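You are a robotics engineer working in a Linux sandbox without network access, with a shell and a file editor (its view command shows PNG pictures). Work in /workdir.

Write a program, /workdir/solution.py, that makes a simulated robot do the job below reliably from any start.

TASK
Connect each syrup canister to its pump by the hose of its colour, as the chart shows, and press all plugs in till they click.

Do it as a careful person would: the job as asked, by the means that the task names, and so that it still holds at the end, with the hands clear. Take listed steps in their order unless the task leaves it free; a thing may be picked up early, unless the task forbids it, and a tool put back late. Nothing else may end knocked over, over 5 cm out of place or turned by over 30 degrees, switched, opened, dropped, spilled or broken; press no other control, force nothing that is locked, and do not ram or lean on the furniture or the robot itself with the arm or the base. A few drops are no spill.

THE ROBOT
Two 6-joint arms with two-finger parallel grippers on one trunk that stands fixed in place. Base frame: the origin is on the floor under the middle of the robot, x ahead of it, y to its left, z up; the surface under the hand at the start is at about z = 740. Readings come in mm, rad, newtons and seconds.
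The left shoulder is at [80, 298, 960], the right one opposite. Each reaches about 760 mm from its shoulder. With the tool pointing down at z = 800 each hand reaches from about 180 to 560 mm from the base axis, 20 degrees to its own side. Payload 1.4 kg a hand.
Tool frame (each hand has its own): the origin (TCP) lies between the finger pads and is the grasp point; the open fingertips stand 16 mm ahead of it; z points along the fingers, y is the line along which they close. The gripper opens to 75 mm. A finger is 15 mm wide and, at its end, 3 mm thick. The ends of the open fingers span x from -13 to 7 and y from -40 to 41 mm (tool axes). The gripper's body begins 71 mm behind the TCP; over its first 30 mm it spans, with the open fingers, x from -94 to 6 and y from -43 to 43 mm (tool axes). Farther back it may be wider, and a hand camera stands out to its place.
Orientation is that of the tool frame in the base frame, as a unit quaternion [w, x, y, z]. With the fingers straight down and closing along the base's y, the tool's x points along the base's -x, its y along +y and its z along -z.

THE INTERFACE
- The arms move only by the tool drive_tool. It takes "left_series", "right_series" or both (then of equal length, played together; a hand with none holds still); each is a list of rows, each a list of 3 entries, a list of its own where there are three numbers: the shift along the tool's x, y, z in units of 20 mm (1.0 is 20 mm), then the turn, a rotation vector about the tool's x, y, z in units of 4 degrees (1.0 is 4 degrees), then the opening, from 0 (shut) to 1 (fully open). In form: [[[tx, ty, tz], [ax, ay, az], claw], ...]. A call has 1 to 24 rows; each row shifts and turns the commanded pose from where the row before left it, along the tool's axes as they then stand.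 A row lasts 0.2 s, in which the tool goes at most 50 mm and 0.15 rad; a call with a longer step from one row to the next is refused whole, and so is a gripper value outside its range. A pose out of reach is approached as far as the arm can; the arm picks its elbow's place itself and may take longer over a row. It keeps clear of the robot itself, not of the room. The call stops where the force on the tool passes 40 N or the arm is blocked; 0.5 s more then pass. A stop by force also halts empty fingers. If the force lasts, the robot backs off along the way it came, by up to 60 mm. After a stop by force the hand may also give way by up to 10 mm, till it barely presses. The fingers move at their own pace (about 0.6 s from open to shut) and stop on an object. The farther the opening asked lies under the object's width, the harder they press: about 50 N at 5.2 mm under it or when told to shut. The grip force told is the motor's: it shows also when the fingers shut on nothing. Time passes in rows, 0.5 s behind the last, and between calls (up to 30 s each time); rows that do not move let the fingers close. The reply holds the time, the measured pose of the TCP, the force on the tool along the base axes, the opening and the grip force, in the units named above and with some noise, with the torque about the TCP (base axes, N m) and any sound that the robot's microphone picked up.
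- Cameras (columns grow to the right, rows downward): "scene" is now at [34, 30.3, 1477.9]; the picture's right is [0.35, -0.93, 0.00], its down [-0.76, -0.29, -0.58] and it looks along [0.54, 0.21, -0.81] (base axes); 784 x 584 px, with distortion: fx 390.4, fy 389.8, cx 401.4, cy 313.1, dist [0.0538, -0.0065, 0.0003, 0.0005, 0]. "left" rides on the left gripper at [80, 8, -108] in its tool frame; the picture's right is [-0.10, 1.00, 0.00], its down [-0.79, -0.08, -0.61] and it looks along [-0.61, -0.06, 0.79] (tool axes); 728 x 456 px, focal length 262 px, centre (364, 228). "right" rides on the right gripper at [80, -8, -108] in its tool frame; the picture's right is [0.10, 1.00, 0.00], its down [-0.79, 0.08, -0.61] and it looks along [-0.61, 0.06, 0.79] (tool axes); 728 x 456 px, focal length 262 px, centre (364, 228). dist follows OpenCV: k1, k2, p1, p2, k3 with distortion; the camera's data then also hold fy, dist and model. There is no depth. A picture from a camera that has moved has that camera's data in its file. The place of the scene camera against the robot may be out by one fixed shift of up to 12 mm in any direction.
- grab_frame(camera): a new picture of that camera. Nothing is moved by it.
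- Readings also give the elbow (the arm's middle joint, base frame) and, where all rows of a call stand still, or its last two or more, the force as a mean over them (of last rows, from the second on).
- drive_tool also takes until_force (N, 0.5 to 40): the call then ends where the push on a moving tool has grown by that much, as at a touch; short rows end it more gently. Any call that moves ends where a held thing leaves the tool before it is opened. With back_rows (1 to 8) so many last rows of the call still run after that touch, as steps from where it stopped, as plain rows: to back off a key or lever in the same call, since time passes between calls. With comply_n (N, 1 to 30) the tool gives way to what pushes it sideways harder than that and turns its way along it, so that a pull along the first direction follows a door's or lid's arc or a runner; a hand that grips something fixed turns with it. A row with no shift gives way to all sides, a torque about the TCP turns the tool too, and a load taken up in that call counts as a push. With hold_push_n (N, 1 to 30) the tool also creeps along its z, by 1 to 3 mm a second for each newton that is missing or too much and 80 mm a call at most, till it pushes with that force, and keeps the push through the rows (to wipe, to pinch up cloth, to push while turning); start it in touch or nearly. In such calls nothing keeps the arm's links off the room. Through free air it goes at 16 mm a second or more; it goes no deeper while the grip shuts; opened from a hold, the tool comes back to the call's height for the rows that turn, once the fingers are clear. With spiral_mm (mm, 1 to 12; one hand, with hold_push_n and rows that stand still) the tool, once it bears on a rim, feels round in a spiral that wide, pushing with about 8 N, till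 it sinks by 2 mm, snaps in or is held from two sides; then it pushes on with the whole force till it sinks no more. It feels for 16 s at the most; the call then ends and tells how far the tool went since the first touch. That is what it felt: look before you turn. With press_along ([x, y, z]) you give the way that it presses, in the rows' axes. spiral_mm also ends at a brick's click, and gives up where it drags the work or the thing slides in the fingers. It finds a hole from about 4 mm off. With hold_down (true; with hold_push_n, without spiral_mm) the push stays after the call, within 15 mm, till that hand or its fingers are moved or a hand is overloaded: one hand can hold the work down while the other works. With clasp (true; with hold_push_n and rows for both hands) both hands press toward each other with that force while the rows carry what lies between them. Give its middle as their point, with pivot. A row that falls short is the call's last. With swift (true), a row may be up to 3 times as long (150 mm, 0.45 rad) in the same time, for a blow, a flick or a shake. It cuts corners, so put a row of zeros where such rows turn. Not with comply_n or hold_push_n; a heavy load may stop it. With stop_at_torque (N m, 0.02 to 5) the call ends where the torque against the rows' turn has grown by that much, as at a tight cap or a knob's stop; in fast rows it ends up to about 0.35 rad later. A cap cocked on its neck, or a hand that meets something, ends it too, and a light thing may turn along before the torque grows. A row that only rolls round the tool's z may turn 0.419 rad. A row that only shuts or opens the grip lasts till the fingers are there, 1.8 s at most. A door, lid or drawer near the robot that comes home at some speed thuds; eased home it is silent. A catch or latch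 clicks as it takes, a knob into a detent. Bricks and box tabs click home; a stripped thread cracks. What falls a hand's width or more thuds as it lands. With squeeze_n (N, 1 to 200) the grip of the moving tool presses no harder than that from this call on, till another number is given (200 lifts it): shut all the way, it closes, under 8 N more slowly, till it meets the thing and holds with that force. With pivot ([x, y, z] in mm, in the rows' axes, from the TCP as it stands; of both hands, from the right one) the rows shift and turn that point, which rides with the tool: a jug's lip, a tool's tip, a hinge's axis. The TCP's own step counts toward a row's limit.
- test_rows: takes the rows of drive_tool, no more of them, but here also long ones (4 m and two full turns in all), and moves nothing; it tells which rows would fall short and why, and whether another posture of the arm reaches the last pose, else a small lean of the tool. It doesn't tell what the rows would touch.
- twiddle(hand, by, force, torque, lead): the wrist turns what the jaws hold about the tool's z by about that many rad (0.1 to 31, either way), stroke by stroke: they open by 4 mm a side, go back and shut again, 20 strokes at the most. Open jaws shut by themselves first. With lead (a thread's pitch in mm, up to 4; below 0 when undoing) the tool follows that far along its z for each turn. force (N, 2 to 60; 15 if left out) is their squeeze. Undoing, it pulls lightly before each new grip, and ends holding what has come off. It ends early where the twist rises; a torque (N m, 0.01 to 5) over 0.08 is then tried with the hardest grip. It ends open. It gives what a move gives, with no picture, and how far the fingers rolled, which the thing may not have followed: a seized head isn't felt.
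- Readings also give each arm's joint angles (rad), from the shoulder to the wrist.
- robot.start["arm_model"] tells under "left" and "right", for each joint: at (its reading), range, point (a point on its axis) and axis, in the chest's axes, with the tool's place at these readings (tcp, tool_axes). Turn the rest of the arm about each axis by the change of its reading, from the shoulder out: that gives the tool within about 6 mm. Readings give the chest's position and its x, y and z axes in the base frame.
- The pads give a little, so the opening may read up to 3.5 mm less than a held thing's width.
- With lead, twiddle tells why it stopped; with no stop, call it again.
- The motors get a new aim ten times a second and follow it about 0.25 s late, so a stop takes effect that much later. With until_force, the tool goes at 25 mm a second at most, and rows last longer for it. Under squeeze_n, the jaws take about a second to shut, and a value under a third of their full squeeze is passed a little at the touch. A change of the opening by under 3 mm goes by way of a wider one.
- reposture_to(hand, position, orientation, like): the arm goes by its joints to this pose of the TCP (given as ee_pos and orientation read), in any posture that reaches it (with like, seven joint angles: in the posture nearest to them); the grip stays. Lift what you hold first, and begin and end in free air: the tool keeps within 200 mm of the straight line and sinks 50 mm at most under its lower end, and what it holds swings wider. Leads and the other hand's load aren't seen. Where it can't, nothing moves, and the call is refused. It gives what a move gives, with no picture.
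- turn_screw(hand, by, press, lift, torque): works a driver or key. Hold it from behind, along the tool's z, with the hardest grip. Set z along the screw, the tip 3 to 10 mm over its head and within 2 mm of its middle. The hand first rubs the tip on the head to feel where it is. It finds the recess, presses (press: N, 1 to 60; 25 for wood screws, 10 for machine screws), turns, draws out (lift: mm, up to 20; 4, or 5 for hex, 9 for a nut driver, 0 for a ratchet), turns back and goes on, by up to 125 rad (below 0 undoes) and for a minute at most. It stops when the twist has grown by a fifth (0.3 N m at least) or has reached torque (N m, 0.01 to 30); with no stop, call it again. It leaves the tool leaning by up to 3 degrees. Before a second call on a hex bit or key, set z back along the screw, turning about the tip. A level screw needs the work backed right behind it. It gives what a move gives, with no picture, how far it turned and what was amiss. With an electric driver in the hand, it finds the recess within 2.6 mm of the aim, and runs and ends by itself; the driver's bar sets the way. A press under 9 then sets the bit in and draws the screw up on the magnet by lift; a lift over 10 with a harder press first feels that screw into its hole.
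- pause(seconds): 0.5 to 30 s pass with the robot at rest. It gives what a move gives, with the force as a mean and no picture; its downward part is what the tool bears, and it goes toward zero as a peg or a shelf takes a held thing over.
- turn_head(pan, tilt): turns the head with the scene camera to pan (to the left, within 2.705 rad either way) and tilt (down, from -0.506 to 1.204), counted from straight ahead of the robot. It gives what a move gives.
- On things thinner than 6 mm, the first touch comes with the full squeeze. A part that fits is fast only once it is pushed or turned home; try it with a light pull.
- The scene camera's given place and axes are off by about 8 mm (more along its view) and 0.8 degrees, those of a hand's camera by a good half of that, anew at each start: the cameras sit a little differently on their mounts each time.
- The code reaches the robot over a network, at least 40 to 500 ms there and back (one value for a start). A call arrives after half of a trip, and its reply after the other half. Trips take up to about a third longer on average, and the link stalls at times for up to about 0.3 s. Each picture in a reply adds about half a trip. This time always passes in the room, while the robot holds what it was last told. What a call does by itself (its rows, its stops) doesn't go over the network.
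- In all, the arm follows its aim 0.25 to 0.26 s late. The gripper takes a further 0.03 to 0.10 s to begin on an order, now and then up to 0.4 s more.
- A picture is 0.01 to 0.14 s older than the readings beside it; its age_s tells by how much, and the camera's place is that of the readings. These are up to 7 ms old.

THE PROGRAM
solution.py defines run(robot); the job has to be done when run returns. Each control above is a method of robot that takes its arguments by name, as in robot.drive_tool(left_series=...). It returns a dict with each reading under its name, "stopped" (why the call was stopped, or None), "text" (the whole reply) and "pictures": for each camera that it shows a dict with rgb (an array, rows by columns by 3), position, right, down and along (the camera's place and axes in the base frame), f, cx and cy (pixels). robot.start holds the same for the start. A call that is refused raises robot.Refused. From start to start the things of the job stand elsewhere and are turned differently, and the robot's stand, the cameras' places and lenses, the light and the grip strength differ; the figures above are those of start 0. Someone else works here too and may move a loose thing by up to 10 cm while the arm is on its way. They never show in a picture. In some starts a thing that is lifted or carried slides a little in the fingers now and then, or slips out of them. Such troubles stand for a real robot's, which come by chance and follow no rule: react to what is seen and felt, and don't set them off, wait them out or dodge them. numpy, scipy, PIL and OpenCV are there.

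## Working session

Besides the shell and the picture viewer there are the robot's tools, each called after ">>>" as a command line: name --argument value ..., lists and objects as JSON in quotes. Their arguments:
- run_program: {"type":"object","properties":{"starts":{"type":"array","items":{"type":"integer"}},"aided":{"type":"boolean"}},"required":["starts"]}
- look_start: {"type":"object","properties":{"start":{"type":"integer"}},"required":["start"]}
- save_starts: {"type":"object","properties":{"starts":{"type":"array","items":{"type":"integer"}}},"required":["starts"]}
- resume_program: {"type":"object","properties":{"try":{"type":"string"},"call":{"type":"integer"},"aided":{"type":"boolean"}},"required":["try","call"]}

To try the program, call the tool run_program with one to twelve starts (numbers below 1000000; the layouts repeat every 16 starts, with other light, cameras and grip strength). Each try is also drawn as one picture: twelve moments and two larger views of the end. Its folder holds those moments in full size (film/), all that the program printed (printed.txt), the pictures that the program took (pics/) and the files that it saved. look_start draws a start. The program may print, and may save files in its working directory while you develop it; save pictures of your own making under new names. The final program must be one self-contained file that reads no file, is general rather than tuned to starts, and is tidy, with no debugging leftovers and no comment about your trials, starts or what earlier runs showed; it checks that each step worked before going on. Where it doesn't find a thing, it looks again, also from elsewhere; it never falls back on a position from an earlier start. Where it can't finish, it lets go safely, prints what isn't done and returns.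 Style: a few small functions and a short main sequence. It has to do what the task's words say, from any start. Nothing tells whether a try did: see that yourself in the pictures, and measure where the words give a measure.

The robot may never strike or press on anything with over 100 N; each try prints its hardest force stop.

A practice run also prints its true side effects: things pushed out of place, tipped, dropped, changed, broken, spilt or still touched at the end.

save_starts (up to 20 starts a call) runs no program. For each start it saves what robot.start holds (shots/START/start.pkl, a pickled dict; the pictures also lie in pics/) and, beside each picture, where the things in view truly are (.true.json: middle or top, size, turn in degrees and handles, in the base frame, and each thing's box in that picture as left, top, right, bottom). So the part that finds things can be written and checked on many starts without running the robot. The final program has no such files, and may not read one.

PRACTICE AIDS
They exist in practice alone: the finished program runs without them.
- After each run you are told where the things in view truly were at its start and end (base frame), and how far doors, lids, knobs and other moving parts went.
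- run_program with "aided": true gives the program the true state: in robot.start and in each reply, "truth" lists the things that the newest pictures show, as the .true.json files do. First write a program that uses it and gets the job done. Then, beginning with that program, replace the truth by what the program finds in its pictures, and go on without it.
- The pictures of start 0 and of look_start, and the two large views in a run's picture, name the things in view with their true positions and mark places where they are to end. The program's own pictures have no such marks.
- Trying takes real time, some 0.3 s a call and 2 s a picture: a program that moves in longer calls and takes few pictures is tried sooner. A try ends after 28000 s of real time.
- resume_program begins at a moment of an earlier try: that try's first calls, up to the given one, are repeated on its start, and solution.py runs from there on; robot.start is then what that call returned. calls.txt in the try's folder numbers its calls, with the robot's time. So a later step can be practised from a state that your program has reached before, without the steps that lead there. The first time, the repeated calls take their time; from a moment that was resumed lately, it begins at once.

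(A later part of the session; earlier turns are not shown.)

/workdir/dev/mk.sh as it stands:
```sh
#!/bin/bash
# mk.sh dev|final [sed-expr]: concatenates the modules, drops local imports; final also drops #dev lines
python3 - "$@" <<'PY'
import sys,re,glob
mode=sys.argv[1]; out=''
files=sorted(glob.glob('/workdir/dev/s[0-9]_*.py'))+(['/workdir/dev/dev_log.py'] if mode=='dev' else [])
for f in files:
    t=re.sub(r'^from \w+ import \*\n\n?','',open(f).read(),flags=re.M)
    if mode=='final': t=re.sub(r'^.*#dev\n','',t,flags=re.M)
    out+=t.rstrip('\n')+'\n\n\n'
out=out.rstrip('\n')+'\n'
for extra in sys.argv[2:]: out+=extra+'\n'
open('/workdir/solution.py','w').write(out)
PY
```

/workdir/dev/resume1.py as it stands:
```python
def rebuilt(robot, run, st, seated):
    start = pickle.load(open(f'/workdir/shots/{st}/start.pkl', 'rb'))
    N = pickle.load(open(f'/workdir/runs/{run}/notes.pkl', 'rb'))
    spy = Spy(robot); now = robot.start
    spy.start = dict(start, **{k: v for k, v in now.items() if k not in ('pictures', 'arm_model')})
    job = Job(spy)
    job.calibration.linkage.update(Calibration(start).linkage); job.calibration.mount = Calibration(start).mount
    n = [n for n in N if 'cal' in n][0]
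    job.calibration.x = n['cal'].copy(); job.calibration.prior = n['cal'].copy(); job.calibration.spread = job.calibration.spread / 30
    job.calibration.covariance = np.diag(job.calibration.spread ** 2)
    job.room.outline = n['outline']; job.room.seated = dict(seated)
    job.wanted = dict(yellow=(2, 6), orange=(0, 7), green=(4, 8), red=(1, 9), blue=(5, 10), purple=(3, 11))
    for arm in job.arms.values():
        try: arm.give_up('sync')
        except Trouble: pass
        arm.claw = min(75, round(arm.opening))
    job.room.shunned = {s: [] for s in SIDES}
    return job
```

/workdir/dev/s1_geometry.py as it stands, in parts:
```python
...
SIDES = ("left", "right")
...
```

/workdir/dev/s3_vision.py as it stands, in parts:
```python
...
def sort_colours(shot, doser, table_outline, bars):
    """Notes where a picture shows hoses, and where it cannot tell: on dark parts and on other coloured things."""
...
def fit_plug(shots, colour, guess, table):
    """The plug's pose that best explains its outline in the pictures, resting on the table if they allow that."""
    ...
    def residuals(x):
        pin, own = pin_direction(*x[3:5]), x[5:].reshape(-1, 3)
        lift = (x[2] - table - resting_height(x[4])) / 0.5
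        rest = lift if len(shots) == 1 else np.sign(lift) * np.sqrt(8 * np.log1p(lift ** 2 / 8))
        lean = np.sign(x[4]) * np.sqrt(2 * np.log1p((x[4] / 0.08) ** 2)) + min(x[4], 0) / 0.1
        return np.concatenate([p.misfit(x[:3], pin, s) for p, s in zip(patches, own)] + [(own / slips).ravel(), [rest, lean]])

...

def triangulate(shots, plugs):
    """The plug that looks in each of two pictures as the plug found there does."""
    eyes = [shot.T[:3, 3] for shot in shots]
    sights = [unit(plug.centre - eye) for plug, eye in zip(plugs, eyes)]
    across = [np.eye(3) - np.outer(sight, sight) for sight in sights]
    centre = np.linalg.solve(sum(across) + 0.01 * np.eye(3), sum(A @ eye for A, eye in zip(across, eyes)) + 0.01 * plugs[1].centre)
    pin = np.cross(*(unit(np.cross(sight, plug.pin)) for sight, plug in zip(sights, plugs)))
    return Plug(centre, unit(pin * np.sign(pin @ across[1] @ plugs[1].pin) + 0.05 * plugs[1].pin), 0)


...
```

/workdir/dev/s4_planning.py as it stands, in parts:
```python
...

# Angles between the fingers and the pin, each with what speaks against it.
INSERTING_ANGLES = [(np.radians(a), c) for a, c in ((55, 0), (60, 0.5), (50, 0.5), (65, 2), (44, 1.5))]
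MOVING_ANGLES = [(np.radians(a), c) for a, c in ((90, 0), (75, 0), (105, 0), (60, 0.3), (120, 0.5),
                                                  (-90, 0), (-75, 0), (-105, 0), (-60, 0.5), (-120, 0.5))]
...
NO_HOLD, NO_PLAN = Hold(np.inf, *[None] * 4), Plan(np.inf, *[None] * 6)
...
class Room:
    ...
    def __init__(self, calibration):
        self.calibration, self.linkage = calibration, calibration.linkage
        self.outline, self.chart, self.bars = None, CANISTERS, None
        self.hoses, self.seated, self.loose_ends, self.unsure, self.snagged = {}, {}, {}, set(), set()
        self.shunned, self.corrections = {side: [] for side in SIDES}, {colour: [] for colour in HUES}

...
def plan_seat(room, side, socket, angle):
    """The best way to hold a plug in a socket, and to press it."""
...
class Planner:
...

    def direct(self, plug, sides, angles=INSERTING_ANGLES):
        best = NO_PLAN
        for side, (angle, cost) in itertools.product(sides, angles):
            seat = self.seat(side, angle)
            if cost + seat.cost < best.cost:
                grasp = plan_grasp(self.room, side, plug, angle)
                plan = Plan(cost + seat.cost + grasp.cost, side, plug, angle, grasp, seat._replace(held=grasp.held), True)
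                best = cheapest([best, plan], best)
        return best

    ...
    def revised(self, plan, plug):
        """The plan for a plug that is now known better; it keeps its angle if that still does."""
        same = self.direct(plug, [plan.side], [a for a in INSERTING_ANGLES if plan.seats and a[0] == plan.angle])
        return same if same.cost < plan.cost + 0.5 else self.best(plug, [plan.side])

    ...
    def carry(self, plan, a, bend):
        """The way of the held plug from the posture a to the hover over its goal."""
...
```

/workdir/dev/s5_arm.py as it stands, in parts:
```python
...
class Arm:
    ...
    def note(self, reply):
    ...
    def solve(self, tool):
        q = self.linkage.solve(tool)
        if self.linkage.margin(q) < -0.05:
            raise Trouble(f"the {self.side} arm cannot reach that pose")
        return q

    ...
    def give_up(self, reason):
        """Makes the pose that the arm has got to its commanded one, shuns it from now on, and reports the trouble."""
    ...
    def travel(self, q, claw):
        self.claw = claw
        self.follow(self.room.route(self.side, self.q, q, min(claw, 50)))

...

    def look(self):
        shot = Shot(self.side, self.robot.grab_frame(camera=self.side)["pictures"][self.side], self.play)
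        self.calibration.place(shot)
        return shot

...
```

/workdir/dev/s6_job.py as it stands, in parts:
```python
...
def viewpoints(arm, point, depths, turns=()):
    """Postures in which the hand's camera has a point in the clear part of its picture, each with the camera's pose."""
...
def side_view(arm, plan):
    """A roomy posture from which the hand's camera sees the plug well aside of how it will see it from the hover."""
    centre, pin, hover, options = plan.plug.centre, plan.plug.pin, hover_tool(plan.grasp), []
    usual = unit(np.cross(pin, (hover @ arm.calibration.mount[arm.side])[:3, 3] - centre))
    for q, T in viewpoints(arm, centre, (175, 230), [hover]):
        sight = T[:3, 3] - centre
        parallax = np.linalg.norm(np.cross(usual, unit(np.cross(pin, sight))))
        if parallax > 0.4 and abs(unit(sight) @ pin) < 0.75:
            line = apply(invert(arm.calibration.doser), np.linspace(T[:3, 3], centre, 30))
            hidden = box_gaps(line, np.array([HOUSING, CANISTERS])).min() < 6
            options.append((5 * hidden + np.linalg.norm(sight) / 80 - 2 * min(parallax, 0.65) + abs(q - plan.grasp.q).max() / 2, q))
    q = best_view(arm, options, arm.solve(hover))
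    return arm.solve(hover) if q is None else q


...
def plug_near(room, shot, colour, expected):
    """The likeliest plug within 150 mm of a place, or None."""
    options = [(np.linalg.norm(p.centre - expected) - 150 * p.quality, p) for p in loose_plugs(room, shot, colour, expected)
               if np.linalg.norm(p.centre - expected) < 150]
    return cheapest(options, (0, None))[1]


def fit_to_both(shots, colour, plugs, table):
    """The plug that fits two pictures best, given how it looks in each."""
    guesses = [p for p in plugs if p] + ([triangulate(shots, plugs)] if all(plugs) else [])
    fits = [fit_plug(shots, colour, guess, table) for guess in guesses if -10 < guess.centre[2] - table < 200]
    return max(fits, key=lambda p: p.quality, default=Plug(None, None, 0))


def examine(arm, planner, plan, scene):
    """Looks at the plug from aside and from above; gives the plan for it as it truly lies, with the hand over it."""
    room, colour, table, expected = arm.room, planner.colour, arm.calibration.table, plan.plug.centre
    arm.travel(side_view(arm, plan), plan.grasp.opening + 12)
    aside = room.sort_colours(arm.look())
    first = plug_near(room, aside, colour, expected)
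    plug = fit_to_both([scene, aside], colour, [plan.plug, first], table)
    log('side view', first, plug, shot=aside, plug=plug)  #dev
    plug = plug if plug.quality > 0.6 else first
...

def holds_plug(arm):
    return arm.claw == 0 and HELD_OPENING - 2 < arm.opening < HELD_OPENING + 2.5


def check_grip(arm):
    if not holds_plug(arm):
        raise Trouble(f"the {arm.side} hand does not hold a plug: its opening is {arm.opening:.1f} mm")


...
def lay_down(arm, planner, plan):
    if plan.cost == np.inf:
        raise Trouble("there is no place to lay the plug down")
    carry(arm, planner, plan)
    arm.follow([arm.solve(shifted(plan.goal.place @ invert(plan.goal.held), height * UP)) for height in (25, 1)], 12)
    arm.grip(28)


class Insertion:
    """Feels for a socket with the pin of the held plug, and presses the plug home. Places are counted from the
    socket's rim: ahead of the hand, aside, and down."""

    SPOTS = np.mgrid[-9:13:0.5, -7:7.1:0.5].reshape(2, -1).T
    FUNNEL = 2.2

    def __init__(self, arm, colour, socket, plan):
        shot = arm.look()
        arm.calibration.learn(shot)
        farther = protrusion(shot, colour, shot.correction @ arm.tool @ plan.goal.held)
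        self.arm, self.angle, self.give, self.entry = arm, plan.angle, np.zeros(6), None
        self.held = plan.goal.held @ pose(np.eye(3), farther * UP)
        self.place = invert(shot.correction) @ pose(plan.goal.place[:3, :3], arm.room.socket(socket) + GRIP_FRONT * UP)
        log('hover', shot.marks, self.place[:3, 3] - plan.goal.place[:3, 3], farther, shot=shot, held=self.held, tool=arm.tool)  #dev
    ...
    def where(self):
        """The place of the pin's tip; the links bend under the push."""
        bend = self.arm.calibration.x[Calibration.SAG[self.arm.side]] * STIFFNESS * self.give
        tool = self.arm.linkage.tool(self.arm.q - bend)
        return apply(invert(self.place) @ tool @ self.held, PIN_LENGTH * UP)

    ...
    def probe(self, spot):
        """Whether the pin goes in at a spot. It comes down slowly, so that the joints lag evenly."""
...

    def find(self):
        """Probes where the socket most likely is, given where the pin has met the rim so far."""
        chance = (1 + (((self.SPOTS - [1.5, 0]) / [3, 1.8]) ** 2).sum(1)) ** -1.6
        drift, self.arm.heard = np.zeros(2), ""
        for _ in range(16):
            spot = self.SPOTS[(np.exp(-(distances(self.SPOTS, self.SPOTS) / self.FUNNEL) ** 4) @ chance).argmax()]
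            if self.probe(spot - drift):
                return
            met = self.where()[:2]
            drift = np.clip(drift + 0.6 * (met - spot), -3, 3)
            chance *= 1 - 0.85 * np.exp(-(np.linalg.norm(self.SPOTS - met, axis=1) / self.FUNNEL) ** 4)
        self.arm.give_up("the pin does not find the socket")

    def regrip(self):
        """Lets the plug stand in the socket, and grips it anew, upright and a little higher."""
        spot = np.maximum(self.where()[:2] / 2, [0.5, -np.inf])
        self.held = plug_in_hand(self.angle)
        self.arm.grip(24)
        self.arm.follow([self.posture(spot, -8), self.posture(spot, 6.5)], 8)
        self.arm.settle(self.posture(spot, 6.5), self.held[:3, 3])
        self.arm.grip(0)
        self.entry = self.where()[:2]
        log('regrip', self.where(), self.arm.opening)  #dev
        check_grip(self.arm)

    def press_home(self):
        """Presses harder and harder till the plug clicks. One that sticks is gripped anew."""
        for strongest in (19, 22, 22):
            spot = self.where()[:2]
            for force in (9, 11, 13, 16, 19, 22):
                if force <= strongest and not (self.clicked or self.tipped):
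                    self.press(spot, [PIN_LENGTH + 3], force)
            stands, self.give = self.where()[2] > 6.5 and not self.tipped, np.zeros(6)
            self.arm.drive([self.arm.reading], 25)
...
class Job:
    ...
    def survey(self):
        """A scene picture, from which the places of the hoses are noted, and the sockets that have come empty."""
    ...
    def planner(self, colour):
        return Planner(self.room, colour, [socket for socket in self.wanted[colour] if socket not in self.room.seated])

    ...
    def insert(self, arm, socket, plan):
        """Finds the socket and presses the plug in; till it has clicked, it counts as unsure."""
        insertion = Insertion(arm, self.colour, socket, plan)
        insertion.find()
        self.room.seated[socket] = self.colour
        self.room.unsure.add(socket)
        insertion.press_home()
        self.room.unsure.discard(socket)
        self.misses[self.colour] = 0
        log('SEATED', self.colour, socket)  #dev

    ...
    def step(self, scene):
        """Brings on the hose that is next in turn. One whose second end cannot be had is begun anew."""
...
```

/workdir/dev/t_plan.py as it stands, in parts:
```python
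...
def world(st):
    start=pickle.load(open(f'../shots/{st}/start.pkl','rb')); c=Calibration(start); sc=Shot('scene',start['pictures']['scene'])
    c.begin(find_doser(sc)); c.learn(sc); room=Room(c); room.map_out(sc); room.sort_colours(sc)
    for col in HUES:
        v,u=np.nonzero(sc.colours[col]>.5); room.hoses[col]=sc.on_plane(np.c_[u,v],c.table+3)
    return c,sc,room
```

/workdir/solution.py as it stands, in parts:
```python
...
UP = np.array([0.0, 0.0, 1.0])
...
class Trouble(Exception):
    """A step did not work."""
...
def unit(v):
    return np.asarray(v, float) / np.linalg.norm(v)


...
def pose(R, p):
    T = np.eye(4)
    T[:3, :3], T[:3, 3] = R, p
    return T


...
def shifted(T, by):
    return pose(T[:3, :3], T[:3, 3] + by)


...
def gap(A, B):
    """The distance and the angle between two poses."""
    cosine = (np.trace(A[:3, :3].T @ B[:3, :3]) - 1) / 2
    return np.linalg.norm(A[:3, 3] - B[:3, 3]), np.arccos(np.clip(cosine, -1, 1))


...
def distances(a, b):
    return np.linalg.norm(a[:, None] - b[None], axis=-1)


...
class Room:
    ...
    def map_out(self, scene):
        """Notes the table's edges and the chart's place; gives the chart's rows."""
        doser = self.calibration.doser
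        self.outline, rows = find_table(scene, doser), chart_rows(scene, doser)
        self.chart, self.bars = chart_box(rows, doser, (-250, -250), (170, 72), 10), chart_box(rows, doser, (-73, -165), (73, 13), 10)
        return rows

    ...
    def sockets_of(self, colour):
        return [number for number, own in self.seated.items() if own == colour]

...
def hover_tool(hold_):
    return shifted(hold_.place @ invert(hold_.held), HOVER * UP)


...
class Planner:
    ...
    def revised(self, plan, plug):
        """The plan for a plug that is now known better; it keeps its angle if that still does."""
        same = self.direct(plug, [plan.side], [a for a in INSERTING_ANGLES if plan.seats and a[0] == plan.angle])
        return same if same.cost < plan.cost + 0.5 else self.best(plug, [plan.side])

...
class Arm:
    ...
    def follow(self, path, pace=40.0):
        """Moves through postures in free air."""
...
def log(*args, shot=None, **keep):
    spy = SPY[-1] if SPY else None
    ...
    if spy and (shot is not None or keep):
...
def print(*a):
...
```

```bash
cd /workdir/dev; python3 - <<'E'
import re
def sub(f,a,b):
    t=open(f).read(); assert t.count(a)==1,(f,a,t.count(a)); open(f,'w').write(t.replace(a,b))
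sub('s3_vision.py'," + min(x[4], 0) / 0.1\n","\n")
sub('s3_vision.py','''def triangulate(shots, plugs):''','''def parallax(plug, eye, other_eye):
    """The sine of the angle round a plug's axis between two lines of sight."""
    return np.linalg.norm(np.cross(*(unit(np.cross(plug.pin, e - plug.centre)) for e in (eye, other_eye))))


def triangulate(shots, plugs):''')
sub('s5_arm.py','''    def look(self):''','''    def squeeze(self, force):
        self.note(self.robot.drive_tool(**{self.side + "_series": 3 * [[[0, 0, 0], [0, 0, 0], 0]]}, squeeze_n=force))

    def look(self):''')
sub('s6_job.py','''    usual = unit(np.cross(pin, (hover @ arm.calibration.mount[arm.side])[:3, 3] - centre))
    for q, T in viewpoints(arm, centre, (175, 230), [hover]):
        sight = T[:3, 3] - centre
        parallax = np.linalg.norm(np.cross(usual, unit(np.cross(pin, sight))))
        if parallax > 0.4 and abs(unit(sight) @ pin) < 0.75:''','''    for q, T in viewpoints(arm, centre, (175, 230), [hover]):
        sight, angle = T[:3, 3] - centre, parallax(plan.plug, T[:3, 3], (hover @ arm.calibration.mount[arm.side])[:3, 3])
        if angle > 0.4 and abs(unit(sight) @ pin) < 0.75:''')
sub('s6_job.py','2 * min(parallax, 0.65)','2 * min(angle, 0.65)')
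t=open('s6_job.py').read()
a,b=t.index('def examine('),t.index('def holds_plug')
t=t[:a]+'''def look_from_aside(arm, colour, plan, earlier):
    """A picture from aside, the plug as that alone shows it, and the plug as it fits an earlier picture too."""
    arm.travel(side_view(arm, plan), plan.grasp.opening + 12)
    aside = arm.room.sort_colours(arm.look())
    first = plug_near(arm.room, aside, colour, plan.plug.centre)
    plug = fit_to_both([earlier, aside], colour, [plan.plug, first], arm.calibration.table)
    log('side view', first, plug, shot=aside, plug=plug)  #dev
    return aside, first, plug if plug.quality > 0.6 else first


def look_twice(arm, planner, plan, earlier):
    """Looks at the plug from aside and from above. Gives the plan for it as it lies, with the hand over it, and both
    pictures; what does not lie as expected is noted."""
    room, colour, table, expected = arm.room, planner.colour, arm.calibration.table, plan.plug.centre
    (aside, first, plug), above = look_from_aside(arm, colour, plan, earlier), None
    for _ in range(4):
        if plug is None or plug.quality < 0.45:
            room.corrections[colour].append((expected, None))
            raise Trouble(f"no {colour} plug lies where one was expected")
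        room.loose_ends[colour] = plug.centre
        plan = planner.revised(plan, plug)
        log('revised', plan)  #dev
        if plan.cost == np.inf:
            break
        miss, twist = gap(hover_tool(plan.grasp), arm.tool)
        if above and miss < 15 and twist < 0.3:
            return plan, aside, above
        arm.travel(arm.solve(hover_tool(plan.grasp)), plan.grasp.opening + 12)
        above = room.sort_colours(arm.look())
        plug = fit_plug([aside, above], colour, plug, table)
        if plug.quality < 0.72:
            other = fit_to_both([aside, above], colour, [first, plug_near(room, above, colour, plan.plug.centre)], table)
            plug = max(plug, other, key=lambda p: p.quality)
        log('top view', plug, shot=above, plug=plug)  #dev
    room.corrections[colour].append((expected, plug))
    raise Trouble(f"the {arm.side} hand cannot take the {colour} plug as it lies")


def examine(arm, planner, plan, scene):
    """The plan for the plug as it truly lies. Pictures that disagree, or that are too much alike, are taken anew."""
    plan, aside, above = look_twice(arm, planner, plan, scene)
    if plan.plug.quality < 0.8 or parallax(plan.plug, aside.T[:3, 3], above.T[:3, 3]) < 0.27:
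        log('AGAIN', plan.plug, parallax(plan.plug, aside.T[:3, 3], above.T[:3, 3]))  #dev
        plan = look_twice(arm, planner, plan, above)[0]
    return plan


'''+t[b:]
a,b=t.index('    def find(self):'),t.index('    def regrip(self):')
t=t[:a]+'''    def find(self):
        """Probes where the socket most likely is, given where the pin has met the rim so far. A rim that is met too
        early tells that the plug sticks out farther than was seen."""
        chance, drift, self.arm.heard = self.CHANCE, np.zeros(2), ""
        for _ in range(20):
            spot = self.SPOTS[(np.exp(-(distances(self.SPOTS, self.SPOTS) / self.FUNNEL) ** 4) @ chance).argmax()]
            if self.probe(spot - drift):
                return
            *met, depth = self.where()
            drift = np.clip(drift + 0.6 * (met - spot), [-5, -3], [5, 3])
            if depth < -2.2:
                self.held, chance = self.held @ pose(np.eye(3), (0.8 - depth) * UP), self.CHANCE
            chance = chance * (1 - 0.85 * np.exp(-(np.linalg.norm(self.SPOTS - met, axis=1) / self.FUNNEL) ** 4))
        self.arm.give_up("the pin does not find the socket")

    def straighten(self):
        """A socket that is found far from its place tells that the plug leans. With the grip eased, the hand goes
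        back over the socket, and the plug turns upright between the fingers."""
        x, y, depth = self.where()
        if self.clicked or abs(x - self.USUAL) < 3.5:
            return
        spot = aim = np.array([self.USUAL + 0.35 * (x - self.USUAL), y])
        log('STRAIGHTEN', self.where())  #dev
        self.arm.squeeze(5)
        try:
            for _ in range(3):
                self.press(aim, [depth + 2], 4)
                aim = aim + 0.7 * (spot - self.where()[:2])
        finally:
            self.arm.squeeze(200)
        self.entry = self.where()[:2]

'''+t[b:]
open('s6_job.py','w').write(t)
sub('s6_job.py','''    SPOTS = np.mgrid[-9:13:0.5, -7:7.1:0.5].reshape(2, -1).T
    FUNNEL = 2.2
''','''    FUNNEL, USUAL = 2.2, 2.0
    SPOTS = np.mgrid[-9:16:0.5, -5:5.1:0.5].reshape(2, -1).T
    CHANCE = np.prod((1 + ((SPOTS - [USUAL, 0]) / [3, 3]) ** 2) ** [-0.8, -3.5], axis=1)
''')
sub('s6_job.py','''        self.room.unsure.add(socket)
        insertion.press_home()''','''        self.room.unsure.add(socket)
        insertion.straighten()
        insertion.press_home()''')
E
python3 - <<'E'
import sys; sys.path.insert(0,'/workdir/dev')
from s6_job import *
I=Insertion; chance=I.CHANCE
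for k in range(20):
    spot=I.SPOTS[(np.exp(-(distances(I.SPOTS,I.SPOTS)/I.FUNNEL)**4)@chance).argmax()]; print(spot,end=' ')
    chance=chance*(1-0.85*np.exp(-(np.linalg.norm(I.SPOTS-spot,axis=1)/I.FUNNEL)**4))
E
cat > ex9.py <<'E'
def run(robot):
    job = rebuilt(robot, '019_start0', 0, {4: 'green', 8: 'green', 2: 'yellow', 6: 'yellow', 3: 'purple', 11: 'purple', 1: 'red', 9: 'red', 5: 'blue', 10: 'blue'})
    job.room.map_out(job.scene())
    press = Insertion.press
    def spied(self, spot, depths, force, *a):
        press(self, spot, depths, force, *a)
        if force != 5 or self.where()[2] > 2.2: self.arm.look()
    Insertion.press = spied
    for k in range(4):
        scene = job.survey()
        if job.room.sockets_of('orange'): job.misses['orange'] = 3
        try: job.step(scene)
        except Trouble as t: print(t)
E
./mk.sh dev; cat resume1.py ex9.py >> ../solution.py
```

```text
[2. 0.] [-1.  0.] [5. 0.] [8.5 0. ] [-4.5  0. ] [2. 0.] [12.  0.] [-7.5  0. ] [5.5 0. ] [-1.5  0. ] [ 2.  -2.5] [2.  2.5] [14.  0.] [ 8.5 -0.5] [-2.  2.] [-2. -2.] [5.5 2. ] [ 5.  -2.5] [-5.5  0. ] [10.   1.5] 
```

>>> resume_program --try "019_start0" --call 517 --aided true

```text
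start 0: the program ran to its end; ended at 1274 s after 192 calls; force stops 0; side effects: none; picture: runs/022_start0/film.png
truly, at the start (base frame, mm): yellow hose middle [405.0, 582.0, 743.0]; yellow hose plug middle [261.0, 550.0, 746.0], turned -93.0 degrees; yellow hose plug middle [546.0, 537.0, 746.0], turned -93.0 degrees; orange hose middle [529.0, -92.0, 745.0]; orange hose plug middle [384.0, -68.0, 747.0], turned -83.0 degrees; orange hose plug middle [666.0, -37.0, 746.0], turned -83.0 degrees; green hose middle [416.0, -13.0, 743.0]; green hose plug middle [269.0, 8.0, 746.0], turned -83.0 degrees; green hose plug middle [552.0, 44.0, 746.0], turned -83.0 degrees; red hose middle [393.0, 648.0, 743.0]; red hose plug middle [254.0, 599.0, 746.0], turned -86.0 degrees; red hose plug middle [538.0, 619.0, 746.0], turned -86.0 degrees; blue hose middle [400.0, 432.0, 743.0]; blue hose plug middle [273.0, 356.0, 746.0], turned -74.0 degrees; purple hose middle [441.0, -100.0, 743.0]; purple hose plug middle [294.0, -82.0, 746.0], turned -82.0 degrees
truly, at the end (base frame, mm): yellow hose middle [483.0, 311.0, 887.0]; yellow hose plug middle [405.0, 248.0, 808.0], turned -53.0 degrees; yellow hose plug middle [495.0, 360.0, 873.0], turned -160.0 degrees; orange hose middle [354.0, 260.0, 781.0]; orange hose plug middle [324.0, 122.0, 747.0], turned 135.0 degrees; orange hose plug middle [391.0, 387.0, 806.0], turned -147.0 degrees; green hose middle [490.0, 187.0, 877.0]; green hose plug middle [405.0, 136.0, 808.0], turned -51.0 degrees; green hose plug middle [495.0, 248.0, 873.0], turned 36.0 degrees; red hose middle [475.0, 246.0, 892.0]; red hose plug middle [405.0, 304.0, 808.0], turned -98.0 degrees; red hose plug middle [496.0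, 192.0, 873.0], turned 103.0 degrees; blue hose middle [476.0, 139.0, 880.0]; blue hose plug middle [405.0, 80.0, 808.0], turned -57.0 degrees; blue hose plug middle [495.0, 136.0, 873.0], turned -113.0 degrees; purple hose middle [486.0, 139.0, 886.0]
```

```bash
cd /workdir; cat > dev/tl.sh <<'E'
grep -v "candidate\|revised\|landing\|survey\|side view" runs/$1/log.txt | sed 's/truth [a-z]* /T /' | awk '/^ *T /{print p, $0; p=""; next} {if (p!="") print p; p=$0} END{print p}' | sed 's/  */ /g; s/\.0\([],]\)/\1/g; s/ c[0-9]* / /; s/False//' | cut -c1-200
E
bash dev/tl.sh 022_start0
```

```text
 980 p4 CHOSEN orange 0 Plan(direct left a55 cost 0.5 g 0.4 open 22 roll 0 s 0.0 goal [406. 354.] dir -1) T [([557, -123, 749], -127, 98), ([273, -79, 747], -57, 90)]
 T [([557, -123, 749], -127, 98), ([273, -79, 747], -57, 90)]
 994 p9 top view Plug([268. -81.4 742.9] yaw -149 dip 3 q 0.84)
 1001 p9 down [ 0.66 -0.53 0.87]
 1002 p9 shut 11.7 [ 0.97 -1.34 0.56] T [([283, 183, 748], 83, 74), ([399, 358, 848], -69, 13)]
 1014 p21 hover [] [0. 0. 0.] 3.75
 1016 p21 probe [2. 0.] [ 0.8 0.12 -7.85]
 1019 p21 press 5 [ 9.47 -1.04 2.11] [0, -0.8, 4.8] 
 1022 p21 probe [-2.48 0.63] [-2.67 0.83 -6.62]
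 1024 p21 press 5 [ 2.16 0.51 -1.67] [-4.8, -0.6, 12.5] 
 1027 p21 probe [-5.58 0.32] [-7.9 1.12 -5.78]
 1029 p21 press 5 [ 0.67 -0.09 -1.6 ] [-5, -0.2, 11.6] 
 1032 p21 probe [0. 0.38] [-0.56 -0.68 -8.58]
 1035 p21 press 5 [ 8.7 -1.6 1.23] [1.4, 0, 3] 
 1038 p21 probe [0. 1.34] [-1.14 2.6 -8.18]
 1040 p21 press 5 [ 8.64 -0.41 1.43] [2.6, 0.3, 4.5] 
 1043 p21 probe [0. 1.59] [-1.55 2.44 -7.24]
 1045 p21 press 5 [ 7.31 2.15 -1.05] [-0.4, 0.6, 6.6] 
 1048 p21 probe [-0.5 -0.2] [-2.71 0.95 -7.04]
 1050 p21 press 5 [ 7.78 0.62 -0.32] [2, -0.4, 3.2] 
 1053 p21 probe [-0.5 -0.88] [-2.42 1.95 -7.94]
 1056 p21 press 5 [ 7.19 -0.83 3.58] [2.5, -0.8, 4.4]  T [([310, 141, 749], 108, 73), ([407, 360, 815], -69, 7)]
 1057 p46 press 9 [ 8.07 -0.44 5.57] [-3.3, 0, 11.1]  T [([310, 141, 749], 107, 73), ([407, 360, 813], -68, 7)]
 1057 p48 STRAIGHTEN [ 8.07 -0.44 5.57]
 1060 p48 press 4 [ 7.46 -0.48 5.96] [0.4, 0.1, -0.1]  T [([310, 140, 748], 107, 73), ([408, 360, 813], -68, 8)]
 1061 p51 press 4 [ 5.87 -0.17 5.73] [2.6, 0.6, -1.8]  T [([310, 139, 748], 107, 73), ([406, 360, 813], -68, 5)]
 1062 p53 press 4 [ 4.25 -1.62 5.68] [3.4, 0.3, 0.3]  T [([310, 139, 748], 107, 73), ([406, 360, 813], -68, 3)]
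 !! drive_tool None ['heard: snap']
 1064 p55 press 9 [ 5.04 -2.08 10.8 ] [-4.1, -2, 11.4] True T [([310, 137, 748], 107, 74), ([406, 360, 808], -68, 3)]
 1065 p58 SEATED orange 0 T [([308, 128, 749], 106, 72), ([406, 360, 808], -68, 2)]
 1073 p63 UNPLUG orange 0 Plan(STAGE left a55 cost 1.2 g 0.0 open 26 roll 0 s 0.6 goal [298. 546.] dir 157)
 1085 p63 gripped 11.8
 !! drive_tool None ['heard: pop']
 1086 p63 pull 0 22.217092951445238 11.8 [-0.1, 0.2, -4.8] T [([463, 302, 803], 174, 96), ([293, 516, 747], -82, 90)]
 1103 p78 CHOSEN orange 0 Plan(direct left a60 cost 0.6 g 0.1 open 22 roll -0 s 0.0 goal [406. 354.] dir -16) T [([463, 302, 803], 174, 96), ([293, 516, 747], -82, 90)]
 T [([463, 302, 803], 174, 96), ([293, 516, 747], -82, 90)]
 1112 p82 top view Plug([296.7 511.2 743.1] yaw -173 dip 3 q 0.86)
 1115 p82 down [-0.32 -0.65 -0.95]
 1116 p82 shut 12.1 [-0.4 -0.97 -1.22] T [([234, 213, 750], 83, 68), ([397, 360, 846], -121, 25)]
 1126 p90 hover [] [0. 0. 0.] 4.0
 1128 p90 probe [2. 0.] [ 0.25 0.89 -9.07]
 1131 p90 press 5 [ 7.39 -1.94 -0.88] [-5.1, 0.1, 13.7] 
 1134 p90 probe [-1.23 1.16] [-1.35 3.71 -7.88]
 1136 p90 press 5 [ 2.3 -0.11 -0.86] [-3.2, 1.3, 10.7] 
 1139 p90 probe [-4.41 1.23] [-5.69 2.4 -9.06]
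 1141 p90 press 5 [ 1.15 0.29 -0.32] [-4.1, -1.3, 9.5] 
 1144 p90 probe [-6.7 1.06] [-7.34 2.33 -7.83]
 1147 p90 press 5 [-2.16 0.3 0.36] [-5.5, -1.3, 9.8] 
 1149 p90 probe [0.39 1.37] [-0.18 2.14 -7.84]
 1152 p90 press 5 [4.93 0.51 0.96] [-6, -0.8, 8.7] 
 1154 p90 probe [-10.06 0.87] [-10.03 3. -7.7 ]
 1157 p90 press 5 [-5.35 0.51 1.8 ] [-3.2, 1.4, 8.2] 
 1160 p90 probe [4.85 1.06] [ 4.8 3.27 -8.26]
 1162 p90 press 5 [9.03 2.11 2.16] [-3.3, -0.5, 10.1] 
 1165 p90 probe [-4.37 -1.9 ] [-3.81 -0.86 -7.61]
 1167 p90 press 5 [-0.53 -2.07 2.32] [-3.6, -1.1, 10.5]  T [([269, 172, 748], 100, 73), ([395, 364, 817], -123, 37)]
 1168 p115 press 9 [ 4.04 -3.5 5.2 ] [-3.3, 0, 14.6]  T [([269, 172, 748], 100, 76), ([398, 364, 815], -121, 46)]
 1169 p117 press 9 [ 7.36 -3.36 8.47] [-3.6, -0.3, 13.7]  T [([271, 171, 747], 98, 82), ([400, 363, 813], -119, 54)]
the plug does not click
 1172 p119 pull 0 23.606860716187043 11.5 [-0.6, -0.9, -2.6]
the orange plug is laid down again T [([420, 294, 815], -177, 108), ([287, 542, 747], -109, 90)]
 1190 p130 CHOSEN orange 0 Plan(direct left a55 cost 0.6 g 0.6 open 22 roll 0 s 0.0 goal [406. 354.] dir -1) T [([420, 294, 815], -177, 108), ([287, 542, 747], -109, 90)]
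 T [([420, 294, 815], -177, 108), ([287, 542, 747], -109, 90)]
 1202 p134 top view Plug([291.2 537. 743. ] yaw 160 dip 3 q 0.86)
 1205 p134 down [-1.19 -0.98 -0.71]
 1206 p134 shut 12.7 [-1.4 -1.09 -0.9 ] T [([324, 143, 751], 116, 63), ([400, 358, 847], -97, 24)]
 1217 p142 hover [] [0. 0. 0.] 2.5
 1219 p142 probe [2. 0.] [ 1.55 0.15 -7.08]
 1221 p142 press 5 [ 7.54 -0.14 -1.34] [-5.4, -0.7, 13.7] 
 1224 p142 probe [-1.32 0.08] [-0.85 -0.63 -7.11]
 1227 p142 press 5 [ 3.2 -0.11 -0.79] [-3.3, -1.1, 10.6] 
 1230 p142 probe [-4.04 0.15] [-4.24 1.04 -8.45]
 1232 p142 press 5 [ 1.98 -0.87 -0.56] [-5.1, -1.1, 11.3] 
 1235 p142 probe [-6. 0.67] [-6.07 0.8 -7.84]
 1237 p142 press 5 [ 0.55 -0.22 0.77] [-3.6, -0.5, 12.7] 
 1240 p142 probe [-7.5 0.81] [-7.8 1.5 -8.85]
 1243 p142 press 5 [-2.28 0.47 1.25] [-3, 0.4, 10.5] 
 1246 p142 probe [0. 1.02] [-0.99 0.52 -7.83]
 1248 p142 press 5 [4.14 0.79 2.16] [-2.7, -0.4, 6.4] 
 1251 p142 probe [-9.98 0.35] [-11.01 0.56 -6.97]
 1253 p142 press 5 [-7.2 -1.23 3.36] [-2.5, -0.6, 6.4]  T [([325, 135, 750], 120, 66), ([387, 361, 816], -105, 42)]
 1254 p164 press 9 [-3.3 -0.97 5.8 ] [-1.2, -0.7, 12.4]  T [([325, 135, 750], 120, 66), ([389, 361, 815], -105, 48)]
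 1254 p166 STRAIGHTEN [-3.3 -0.97 5.8 ]
 1257 p166 press 4 [-10.99 -0.11 16.89] [-5, -0.2, 3.6]  T [([324, 134, 749], 126, 72), ([382, 360, 808], -95, 76)]
 1258 p169 press 4 [-5.78 0.19 17.1 ] [-5.5, -0.7, 5.1]  T [([323, 134, 749], 126, 72), ([388, 359, 808], -95, 77)]
 1259 p171 press 4 [-2.56 0.11 17.06] [-6.9, -0.4, 6.6]  T [([323, 135, 749], 124, 71), ([391, 360, 808], -95, 77)]
 1262 p173 press 9 [-2.36 -0.7 16.3 ] [4, -0.7, 4.5]  T [([322, 135, 749], 123, 70), ([390, 360, 808], -96, 74)]
 1263 p176 press 11 [-2.61 -0.06 16.69] [0.1, 0.5, 7.4]  T [([322, 135, 749], 123, 70), ([390, 360, 808], -96, 75)]
 1264 p178 press 13 [-2.75 0.28 16.82] [-1.9, 0, 8.8]  T [([322, 135, 749], 123, 70), ([390, 360, 808], -96, 75)]
 1265 p180 press 16 [-2.67 0.99 16.9 ] [-2.2, 1.1, 10.6]  T [([322, 135, 749], 123, 70), ([390, 360, 808], -96, 75)]
 1266 p182 press 19 [-2.78 1.05 17.24] [-6.6, 0.3, 12.8]  T [([322, 135, 749], 123, 70), ([390, 360, 808], -96, 75)]
 1274 p184 regrip [-6.79 2.57 13.46] 0.0
the left hand does not hold a plug: its opening is 0.0 mm
```

```bash
cd /workdir/dev; cat t_plan.py | head -40; cat t_job.py; cat > t_steep.py <<'E'
from t_plan import *
from s6_job import *
for st in range(16):
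    w=world(st); room=w if isinstance(w,Room) else [x for x in w if isinstance(x,Room)][0]
    line=f'{st:2d} '
    for ang in (65,70,75,80):
        line+=f'| a{ang} '
        for s in (0,1,2,3,4,5,6,8,9,11):
            room.seated={k:'red' for k in range(12) if k!=s}; room.arches=lambda:np.array([[0,0,-1e4]])
            c=min(plan_seat(room,side,s,np.radians(ang)).cost for side in SIDES)
            line+=('-' if c==np.inf else str(min(9,int(c))))+(' ' if s==5 else '')
        line+=' '
    print(line,flush=True)
E
python3 t_steep.py
```

```text
from t_vis import *
from s4_planning import *
JOB=[('green',4,8),('red',1,9),('orange',0,7),('blue',5,10),('yellow',2,6),('purple',3,11)]
def world(st):
    start=pickle.load(open(f'../shots/{st}/start.pkl','rb')); c=Calibration(start); sc=Shot('scene',start['pictures']['scene'])
    c.begin(find_doser(sc)); c.learn(sc); room=Room(c); room.map_out(sc); room.sort_colours(sc)
    for col in HUES:
        v,u=np.nonzero(sc.colours[col]>.5); room.hoses[col]=sc.on_plane(np.c_[u,v],c.table+3)
    return c,sc,room
from t_plan import *
from s6_job import *
import s6_job, s4_planning
exec(open('dev_log.py').read())
s4_planning.log=s6_job.log=lambda *a,**k:None
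class Mock:
    def __init__(s,start): s.start=start
def prof(room,side,path):
    if not path: return 'NOWAY'
    th=room.thickets(); return '%d:%s'%(len(path),','.join('%d'%room.tangle(side,q,th) for q in path if room.tangle(side,q,th)>15))
for st in map(int,sys.argv[1:]):
    try: c,sc,room=world(st)
    except Trouble as e: print(st,e); continue
    start=pickle.load(open(f'../shots/{st}/start.pkl','rb'))
    arms={s:Arm(Mock(start),s,room) for s in SIDES}
    park={s:arms[s].solve(frame(-UP,[0,-o,0],[110,560*o,1010])) for s,o in zip(SIDES,(1,-1))}
    def away(plan):
        arm=arms[plan.side]; tool=plan.goal.place@invert(plan.goal.held); q=arm.linkage.solve(shifted(tool,arm.way_back(tool)+35*UP))
        return prof(room,plan.side,room.route(plan.side,q,park[plan.side],30)) if q is not None else 'far'
    print(st,c.x[:2].round())
    for col,pump,lid in JOB:
        t=time.time(); pl=Planner(room,col,[pump,lid]); ps=[p for p in loose_plugs(room,sc,col) if p.pin[0]<0]
        plan=pl.best(ps[0]) if ps else NO_PLAN
        if plan.cost<np.inf:
            arm=arms[plan.side]; arm.reading=park[plan.side]; sv=side_view(arm,plan); a=arm.solve(hover_tool(plan.grasp)); bend=room.bend(ps[0],col)
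            path=pl.carry(plan,a,bend); high=pl.unhook(plan.side,a); more=pl.carry(plan,high[-1],bend)
            print('  ',col[:3],plan.seats and 'd' or 'STAGE',plan.side[0],'%.1f'%plan.cost,'carry',path and len(path),len(high),int(max(arm.linkage.tool(q)[2,3] for q in high)),more and len(more),end=' ')
            room.seated[pump]=col; room.hoses[col]=room.hoses[col][:0]
            if plan.seats:
                print('away',away(plan),end=' ')
                out=c.doser[:3,:3]@heading(bend*np.radians(110)); plug=Plug(room.socket(pump)*[1,1,0]+(c.table+15)*UP+255*out,unit(out-UP),1)
                pl=Planner(room,col,[lid]); plan=pl.best(plug); room.loose_ends={col:plug.centre}
                if plan.cost<np.inf:
                    arm=arms[plan.side]; arm.reading=park[plan.side]; sv=side_view(arm,plan); a=arm.solve(hover_tool(plan.grasp))
                    print('| B',plan.side[0],plan.seats and 'd' or 'STAGE','%.1f'%plan.cost,prof(room,plan.side,room.route(plan.side,park[plan.side],sv,40)),prof(room,plan.side,room.route(plan.side,sv,a,40)),end=' ')
                    room.loose_ends={}; path=pl.carry(plan,a,0); room.seated[lid]=col; print('carry',path and len(path),'away',away(plan) if plan.seats else '',end='')
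                else: print('B none',end='')
            print(' %.0fs'%(time.time()-t))
        else: print('  ',col,'none',len(ps))
        room.seated[pump]=room.seated[lid]=col; room.loose_ends={}
 0 | a65 000000 0000 | a70 000000 0000 | a75 000000 0000 | a80 ------ 0--0 
 1 | a65 000000 0000 | a70 000000 0000 | a75 000000 0000 | a80 ------ 0--0 
 2 | a65 000000 0000 | a70 000000 0000 | a75 000000 0000 | a80 ------ 0--0 
 3 | a65 000000 0000 | a70 000000 0000 | a75 000000 0000 | a80 ------ 0--0 
 4 | a65 000000 0000 | a70 000000 0000 | a75 000000 0000 | a80 ------ 0--0 
 5 | a65 000000 0000 | a70 000000 0000 | a75 011221 0000 | a80 ------ 0--0 
 6 | a65 000000 0000 | a70 000000 0000 | a75 000000 0000 | a80 ------ 0--0 
 7 | a65 000000 0000 | a70 000000 0000 | a75 000000 0000 | a80 ------ 0--0 
 8 | a65 000000 0000 | a70 000000 0000 | a75 000000 0000 | a80 ------ 0--0 
 9 | a65 000000 0000 | a70 000000 0000 | a75 110111 0000 | a80 ------ 0--0 
10 | a65 000000 0000 | a70 000000 0000 | a75 000000 0000 | a80 ------ 0--0 
11 | a65 000000 0000 | a70 000000 0000 | a75 000000 0000 | a80 ------ 0--0 
12 | a65 000000 0000 | a70 000000 0000 | a75 000000 0000 | a80 ------ 0--0 
13 | a65 000000 0000 | a70 000000 0000 | a75 000000 0000 | a80 ------ 0--0 
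14 | a65 000000 0000 | a70 000000 0000 | a75 000000 0000 | a80 ------ 0--0 
15 | a65 000000 0000 | a70 000000 0000 | a75 000000 0000 | a80 ------ 0--0 
```

```bash
cd /workdir/dev; python3 - <<'E'
def sub(f,a,b):
    t=open(f).read(); assert t.count(a)==1,(f,a,t.count(a)); open(f,'w').write(t.replace(a,b))
sub('s4_planning.py','''# Angles between the fingers and the pin, each with what speaks against it.
INSERTING_ANGLES = [(np.radians(a), c) for a, c in ((55, 0), (60, 0.5), (50, 0.5), (65, 2), (44, 1.5))]
''','''# Angles between the fingers and the pin, each with what speaks against it. A hose that has been handled stays bent,
# and fingers that slant over it would press on its hump and rock the plug back.
INSERTING_ANGLES = [(np.radians(a), c) for a, c in ((55, 0), (60, 0.5), (50, 0.5), (65, 2), (44, 1.5))]
STEEP_ANGLES = [(np.radians(a), c) for a, c in ((75, 0), (70, 1), (65, 3), (60, 4.5), (55, 5))]
''')
sub('s4_planning.py','''        self.hoses, self.seated, self.loose_ends, self.unsure, self.snagged = {}, {}, {}, set(), set()
''','''        self.hoses, self.seated, self.loose_ends = {}, {}, {}
        self.unsure, self.snagged, self.bent = set(), set(), set()
''')
sub('s4_planning.py','''    def direct(self, plug, sides, angles=INSERTING_ANGLES):
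        best = NO_PLAN
        for side, (angle, cost) in itertools.product(sides, angles):
            seat = self.seat(side, angle)
''','''    def direct(self, plug, sides, only=None):
        best, humped = NO_PLAN, self.colour in self.room.bent and plug.pin[2] > -0.4
        for side, (angle, cost) in itertools.product(sides, STEEP_ANGLES if humped else INSERTING_ANGLES):
            seat = self.seat(side, angle) if only in (None, angle) else NO_HOLD
''')
sub('s4_planning.py','''        same = self.direct(plug, [plan.side], [a for a in INSERTING_ANGLES if plan.seats and a[0] == plan.angle])
''','''        same = self.direct(plug, [plan.side], plan.angle) if plan.seats else NO_PLAN
''')
sub('s6_job.py','''    carry(arm, planner, plan)
    arm.follow([arm.solve(shifted(plan.goal.place''','''    arm.room.bent.add(planner.colour)
    carry(arm, planner, plan)
    arm.follow([arm.solve(shifted(plan.goal.place''')
sub('s6_job.py','''            if not holds_plug(arm):
                raise
            print(trouble)''','''            room.bent.add(self.colour)
            if not holds_plug(arm):
                raise
            print(trouble)''')
E
sed -i "s/    press = Insertion.press/    job.room.bent.add('orange'); press = Insertion.press/; s/range(4)/range(7)/" ex9.py
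./mk.sh dev; cat resume1.py ex9.py >> ../solution.py
```

```text
(no output)
```

>>> resume_program --try "019_start0" --call 517 --aided true

```text
start 0: the program ran to its end; ended at 1232 s after 153 calls; force stops 0; side effects: orange hose b is still touched; picture: runs/023_start0/film.png
truly, at the start (base frame, mm): yellow hose middle [405.0, 582.0, 743.0]; yellow hose plug middle [261.0, 550.0, 746.0], turned -93.0 degrees; yellow hose plug middle [546.0, 537.0, 746.0], turned -93.0 degrees; orange hose middle [529.0, -92.0, 745.0]; orange hose plug middle [384.0, -68.0, 747.0], turned -83.0 degrees; orange hose plug middle [666.0, -37.0, 746.0], turned -83.0 degrees; green hose middle [416.0, -13.0, 743.0]; green hose plug middle [269.0, 8.0, 746.0], turned -83.0 degrees; green hose plug middle [552.0, 44.0, 746.0], turned -83.0 degrees; red hose middle [393.0, 648.0, 743.0]; red hose plug middle [254.0, 599.0, 746.0], turned -86.0 degrees; red hose plug middle [538.0, 619.0, 746.0], turned -86.0 degrees; blue hose middle [400.0, 432.0, 743.0]; blue hose plug middle [273.0, 356.0, 746.0], turned -74.0 degrees; purple hose middle [441.0, -100.0, 743.0]; purple hose plug middle [294.0, -82.0, 746.0], turned -82.0 degrees
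truly, at the end (base frame, mm): yellow hose middle [483.0, 311.0, 887.0]; yellow hose plug middle [405.0, 248.0, 808.0], turned -53.0 degrees; yellow hose plug middle [495.0, 360.0, 873.0], turned -160.0 degrees; orange hose middle [314.0, 321.0, 790.0]; orange hose plug middle [186.0, 269.0, 748.0], turned 67.0 degrees; orange hose plug middle [406.0, 359.0, 808.0], turned -155.0 degrees; green hose middle [490.0, 187.0, 877.0]; green hose plug middle [405.0, 136.0, 808.0], turned -51.0 degrees; green hose plug middle [495.0, 248.0, 873.0], turned 36.0 degrees; red hose middle [475.0, 246.0, 892.0]; red hose plug middle [405.0, 304.0, 808.0], turned -98.0 degrees; red hose plug middle [496.0, 192.0, 873.0], turned 103.0 degrees; blue hose middle [476.0, 139.0, 880.0]; blue hose plug middle [405.0, 80.0, 808.0], turned -57.0 degrees; blue hose plug middle [495.0, 136.0, 873.0], turned -113.0 degrees; purple hose middle [486.0, 139.0, 886.0]
```

```bash
cd /workdir; bash dev/tl.sh 023_start0
```

```text
 980 p4 CHOSEN orange 0 Plan(direct left a75 cost 0.9 g 0.0 open 22 roll 0 s 0.9 goal [406. 354.] dir -31) T [([557, -123, 749], -127, 98), ([273, -79, 747], -57, 90)]
 T [([557, -123, 749], -127, 98), ([273, -79, 747], -57, 90)]
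 993 p9 top view Plug([268.5 -81.8 742.5] yaw -149 dip 2 q 0.86)
 1000 p9 down [-0.36 0.43 -0.43]
 1001 p9 shut 11.9 [-0.76 0.74 -0.23] T [([239, 191, 752], 79, 59), ([401, 359, 848], -99, 3)]
 1013 p21 hover [] [0. 0. 0.] 3.25
 1015 p21 probe [2. 0.] [ 1.8 -0.25 -7.25]
 1017 p21 press 5 [ 2.55 -3.06 6.58] [0.6, -0.5, 3.2]  T [([238, 182, 750], 74, 66), ([406, 359, 813], -99, 2)]
 !! drive_tool None ['heard: snap']
 1018 p25 press 9 [ 3.66 -2.61 12.27] [-3.9, -0.8, 9.2] True T [([237, 180, 750], 75, 67), ([405, 360, 808], -99, 1)]
 1020 p27 SEATED orange 0 T [([237, 180, 750], 75, 66), ([405, 360, 808], -99, 1)]
 1028 p32 UNPLUG orange 0 Plan(STAGE left a55 cost 1.2 g 0.0 open 26 roll 0 s 0.6 goal [298. 546.] dir 157)
 1038 p32 gripped 12.6
 !! drive_tool None ['heard: pop']
 1039 p32 pull 0 22.678390984107864 12.6 [2.1, 1.3, -3.1] T [([463, 357, 777], -159, 93), ([283, 550, 748], -89, 73)]
 1056 p45 CHOSEN orange 0 Plan(direct left a75 cost 0.9 g 0.0 open 22 roll 0 s 0.9 goal [406. 354.] dir -31) T [([463, 357, 777], -159, 93), ([283, 550, 748], -89, 73)]
 T [([463, 357, 777], -159, 93), ([283, 550, 748], -89, 73)]
 1064 p49 top view Plug([287.5 546.8 744.4] yaw 175 dip 17 q 0.86)
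 1071 p49 down [ 0.48 0.88 -0.75]
 1072 p49 shut 12.2 [ 1.18 1.29 -0.95] T [([218, 231, 749], 68, 72), ([402, 359, 851], -102, 2)]
 1082 p61 hover [] [0. 0. 0.] 1.0
 1084 p61 probe [2. 0.] [ 0.3 -0.35 -9.33]
 1087 p61 press 5 [ 1.92 -2.04 7.41] [-2.9, 1, 10.1]  T [([213, 216, 748], 64, 73), ([405, 360, 813], -102, 1)]
 !! drive_tool None ['heard: snap']
 1088 p65 press 9 [ 2.97 -1.76 12.79] [-1.8, 1.1, 10.5] True T [([213, 213, 748], 65, 73), ([405, 360, 808], -102, 1)]
 1089 p67 SEATED orange 0 T [([213, 213, 748], 65, 73), ([405, 360, 808], -102, 1)]
 1097 p72 UNPLUG orange 0 Plan(STAGE left a55 cost 1.2 g 0.0 open 26 roll 0 s 0.6 goal [298. 546.] dir 157)
 1108 p72 gripped 12.4
 !! drive_tool None ['heard: pop']
 1109 p72 pull 0 23.329905212797826 12.4 [0, -0.7, -1.7] T [([430, 289, 809], 178, 99), ([295, 520, 747], -87, 88)]
 1126 p85 CHOSEN orange 0 Plan(direct left a75 cost 0.9 g 0.0 open 22 roll 0 s 0.9 goal [406. 354.] dir -31) T [([430, 289, 809], 178, 99), ([295, 520, 747], -87, 88)]
 T [([430, 289, 809], 178, 99), ([295, 520, 747], -87, 88)]
 1134 p89 top view Plug([298.3 515.5 743.2] yaw -177 dip 5 q 0.86)
 1141 p89 down [ 2.06 -0.04 -1.16]
 1142 p89 shut 12.0 [ 1.56 0.29 -1.76] T [([205, 242, 751], 73, 63), ([402, 356, 852], -142, 6)]
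 1152 p101 hover [] [0. 0. 0.] 1.25
 1155 p101 probe [2. 0.] [ 1.48 -0.41 -8.79]
 1157 p101 press 5 [ 2.92 -2.21 5.96] [-0.2, -1.8, 4.4]  T [([200, 235, 749], 71, 73), ([406, 359, 814], -142, 5)]
 1158 p105 press 9 [ 3.04 -2.88 7.94] [-3.4, -0.5, 12.3]  T [([200, 235, 748], 71, 73), ([406, 359, 812], -142, 5)]
 1159 p107 press 11 [ 3.37 -2.31 8.79] [-3.5, 0.6, 12.9]  T [([200, 235, 748], 71, 73), ([406, 359, 812], -143, 5)]
 !! drive_tool None ['heard: snap']
 1160 p109 press 13 [ 3.4 -2.18 11.9 ] [-3.8, 1.5, 12] True T [([199, 234, 748], 71, 73), ([406, 359, 808], -142, 5)]
 1162 p111 SEATED orange 0 T [([193, 229, 749], 73, 68), ([405, 359, 808], -140, 2)]
 1170 p116 UNPLUG orange 0 Plan(STAGE left a55 cost 1.2 g 0.0 open 26 roll 0 s 0.6 goal [298. 546.] dir 157)
 1183 p116 gripped 11.7
 !! drive_tool None ['heard: pop']
 1184 p116 pull 0 25.25306029598562 10.9 [3.3, -1.1, -1.8] T [([360, 276, 809], 157, 96), ([295, 526, 749], -89, 73)]
 1202 p132 CHOSEN orange 0 Plan(direct left a75 cost 0.9 g 0.0 open 22 roll 0 s 0.9 goal [406. 354.] dir -31) T [([360, 276, 809], 157, 96), ([295, 526, 749], -89, 73)]
 T [([360, 276, 809], 157, 96), ([295, 526, 749], -89, 73)]
 1210 p136 top view Plug([299. 521.8 744.9] yaw -167 dip 18 q 0.90)
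 1213 p136 down [ 1.22 -0.68 -1.59]
 1214 p136 shut 12.4 [ 0.84 -0.35 -2.28] T [([191, 275, 748], 70, 74), ([403, 358, 849], -154, 6)]
 1225 p144 hover [] [0. 0. 0.] 1.0
 1227 p144 probe [2. 0.] [ 2.02 -0.09 -5.96]
 1229 p144 press 5 [ 3.23 -1.78 5.77] [0.8, -0.2, 4.5]  T [([187, 270, 748], 66, 82), ([406, 359, 814], -154, 5)]
 1230 p148 press 9 [ 4.15 -2.15 8.85] [-4, -0.9, 13.4]  T [([186, 269, 748], 66, 82), ([406, 359, 811], -154, 5)]
 !! drive_tool None ['heard: snap']
 1231 p150 press 11 [ 3.41 -2.38 12.03] [-3.7, 0.7, 11.9] True T [([186, 269, 748], 67, 83), ([406, 359, 808], -154, 5)]
 1232 p152 SEATED orange 0
```

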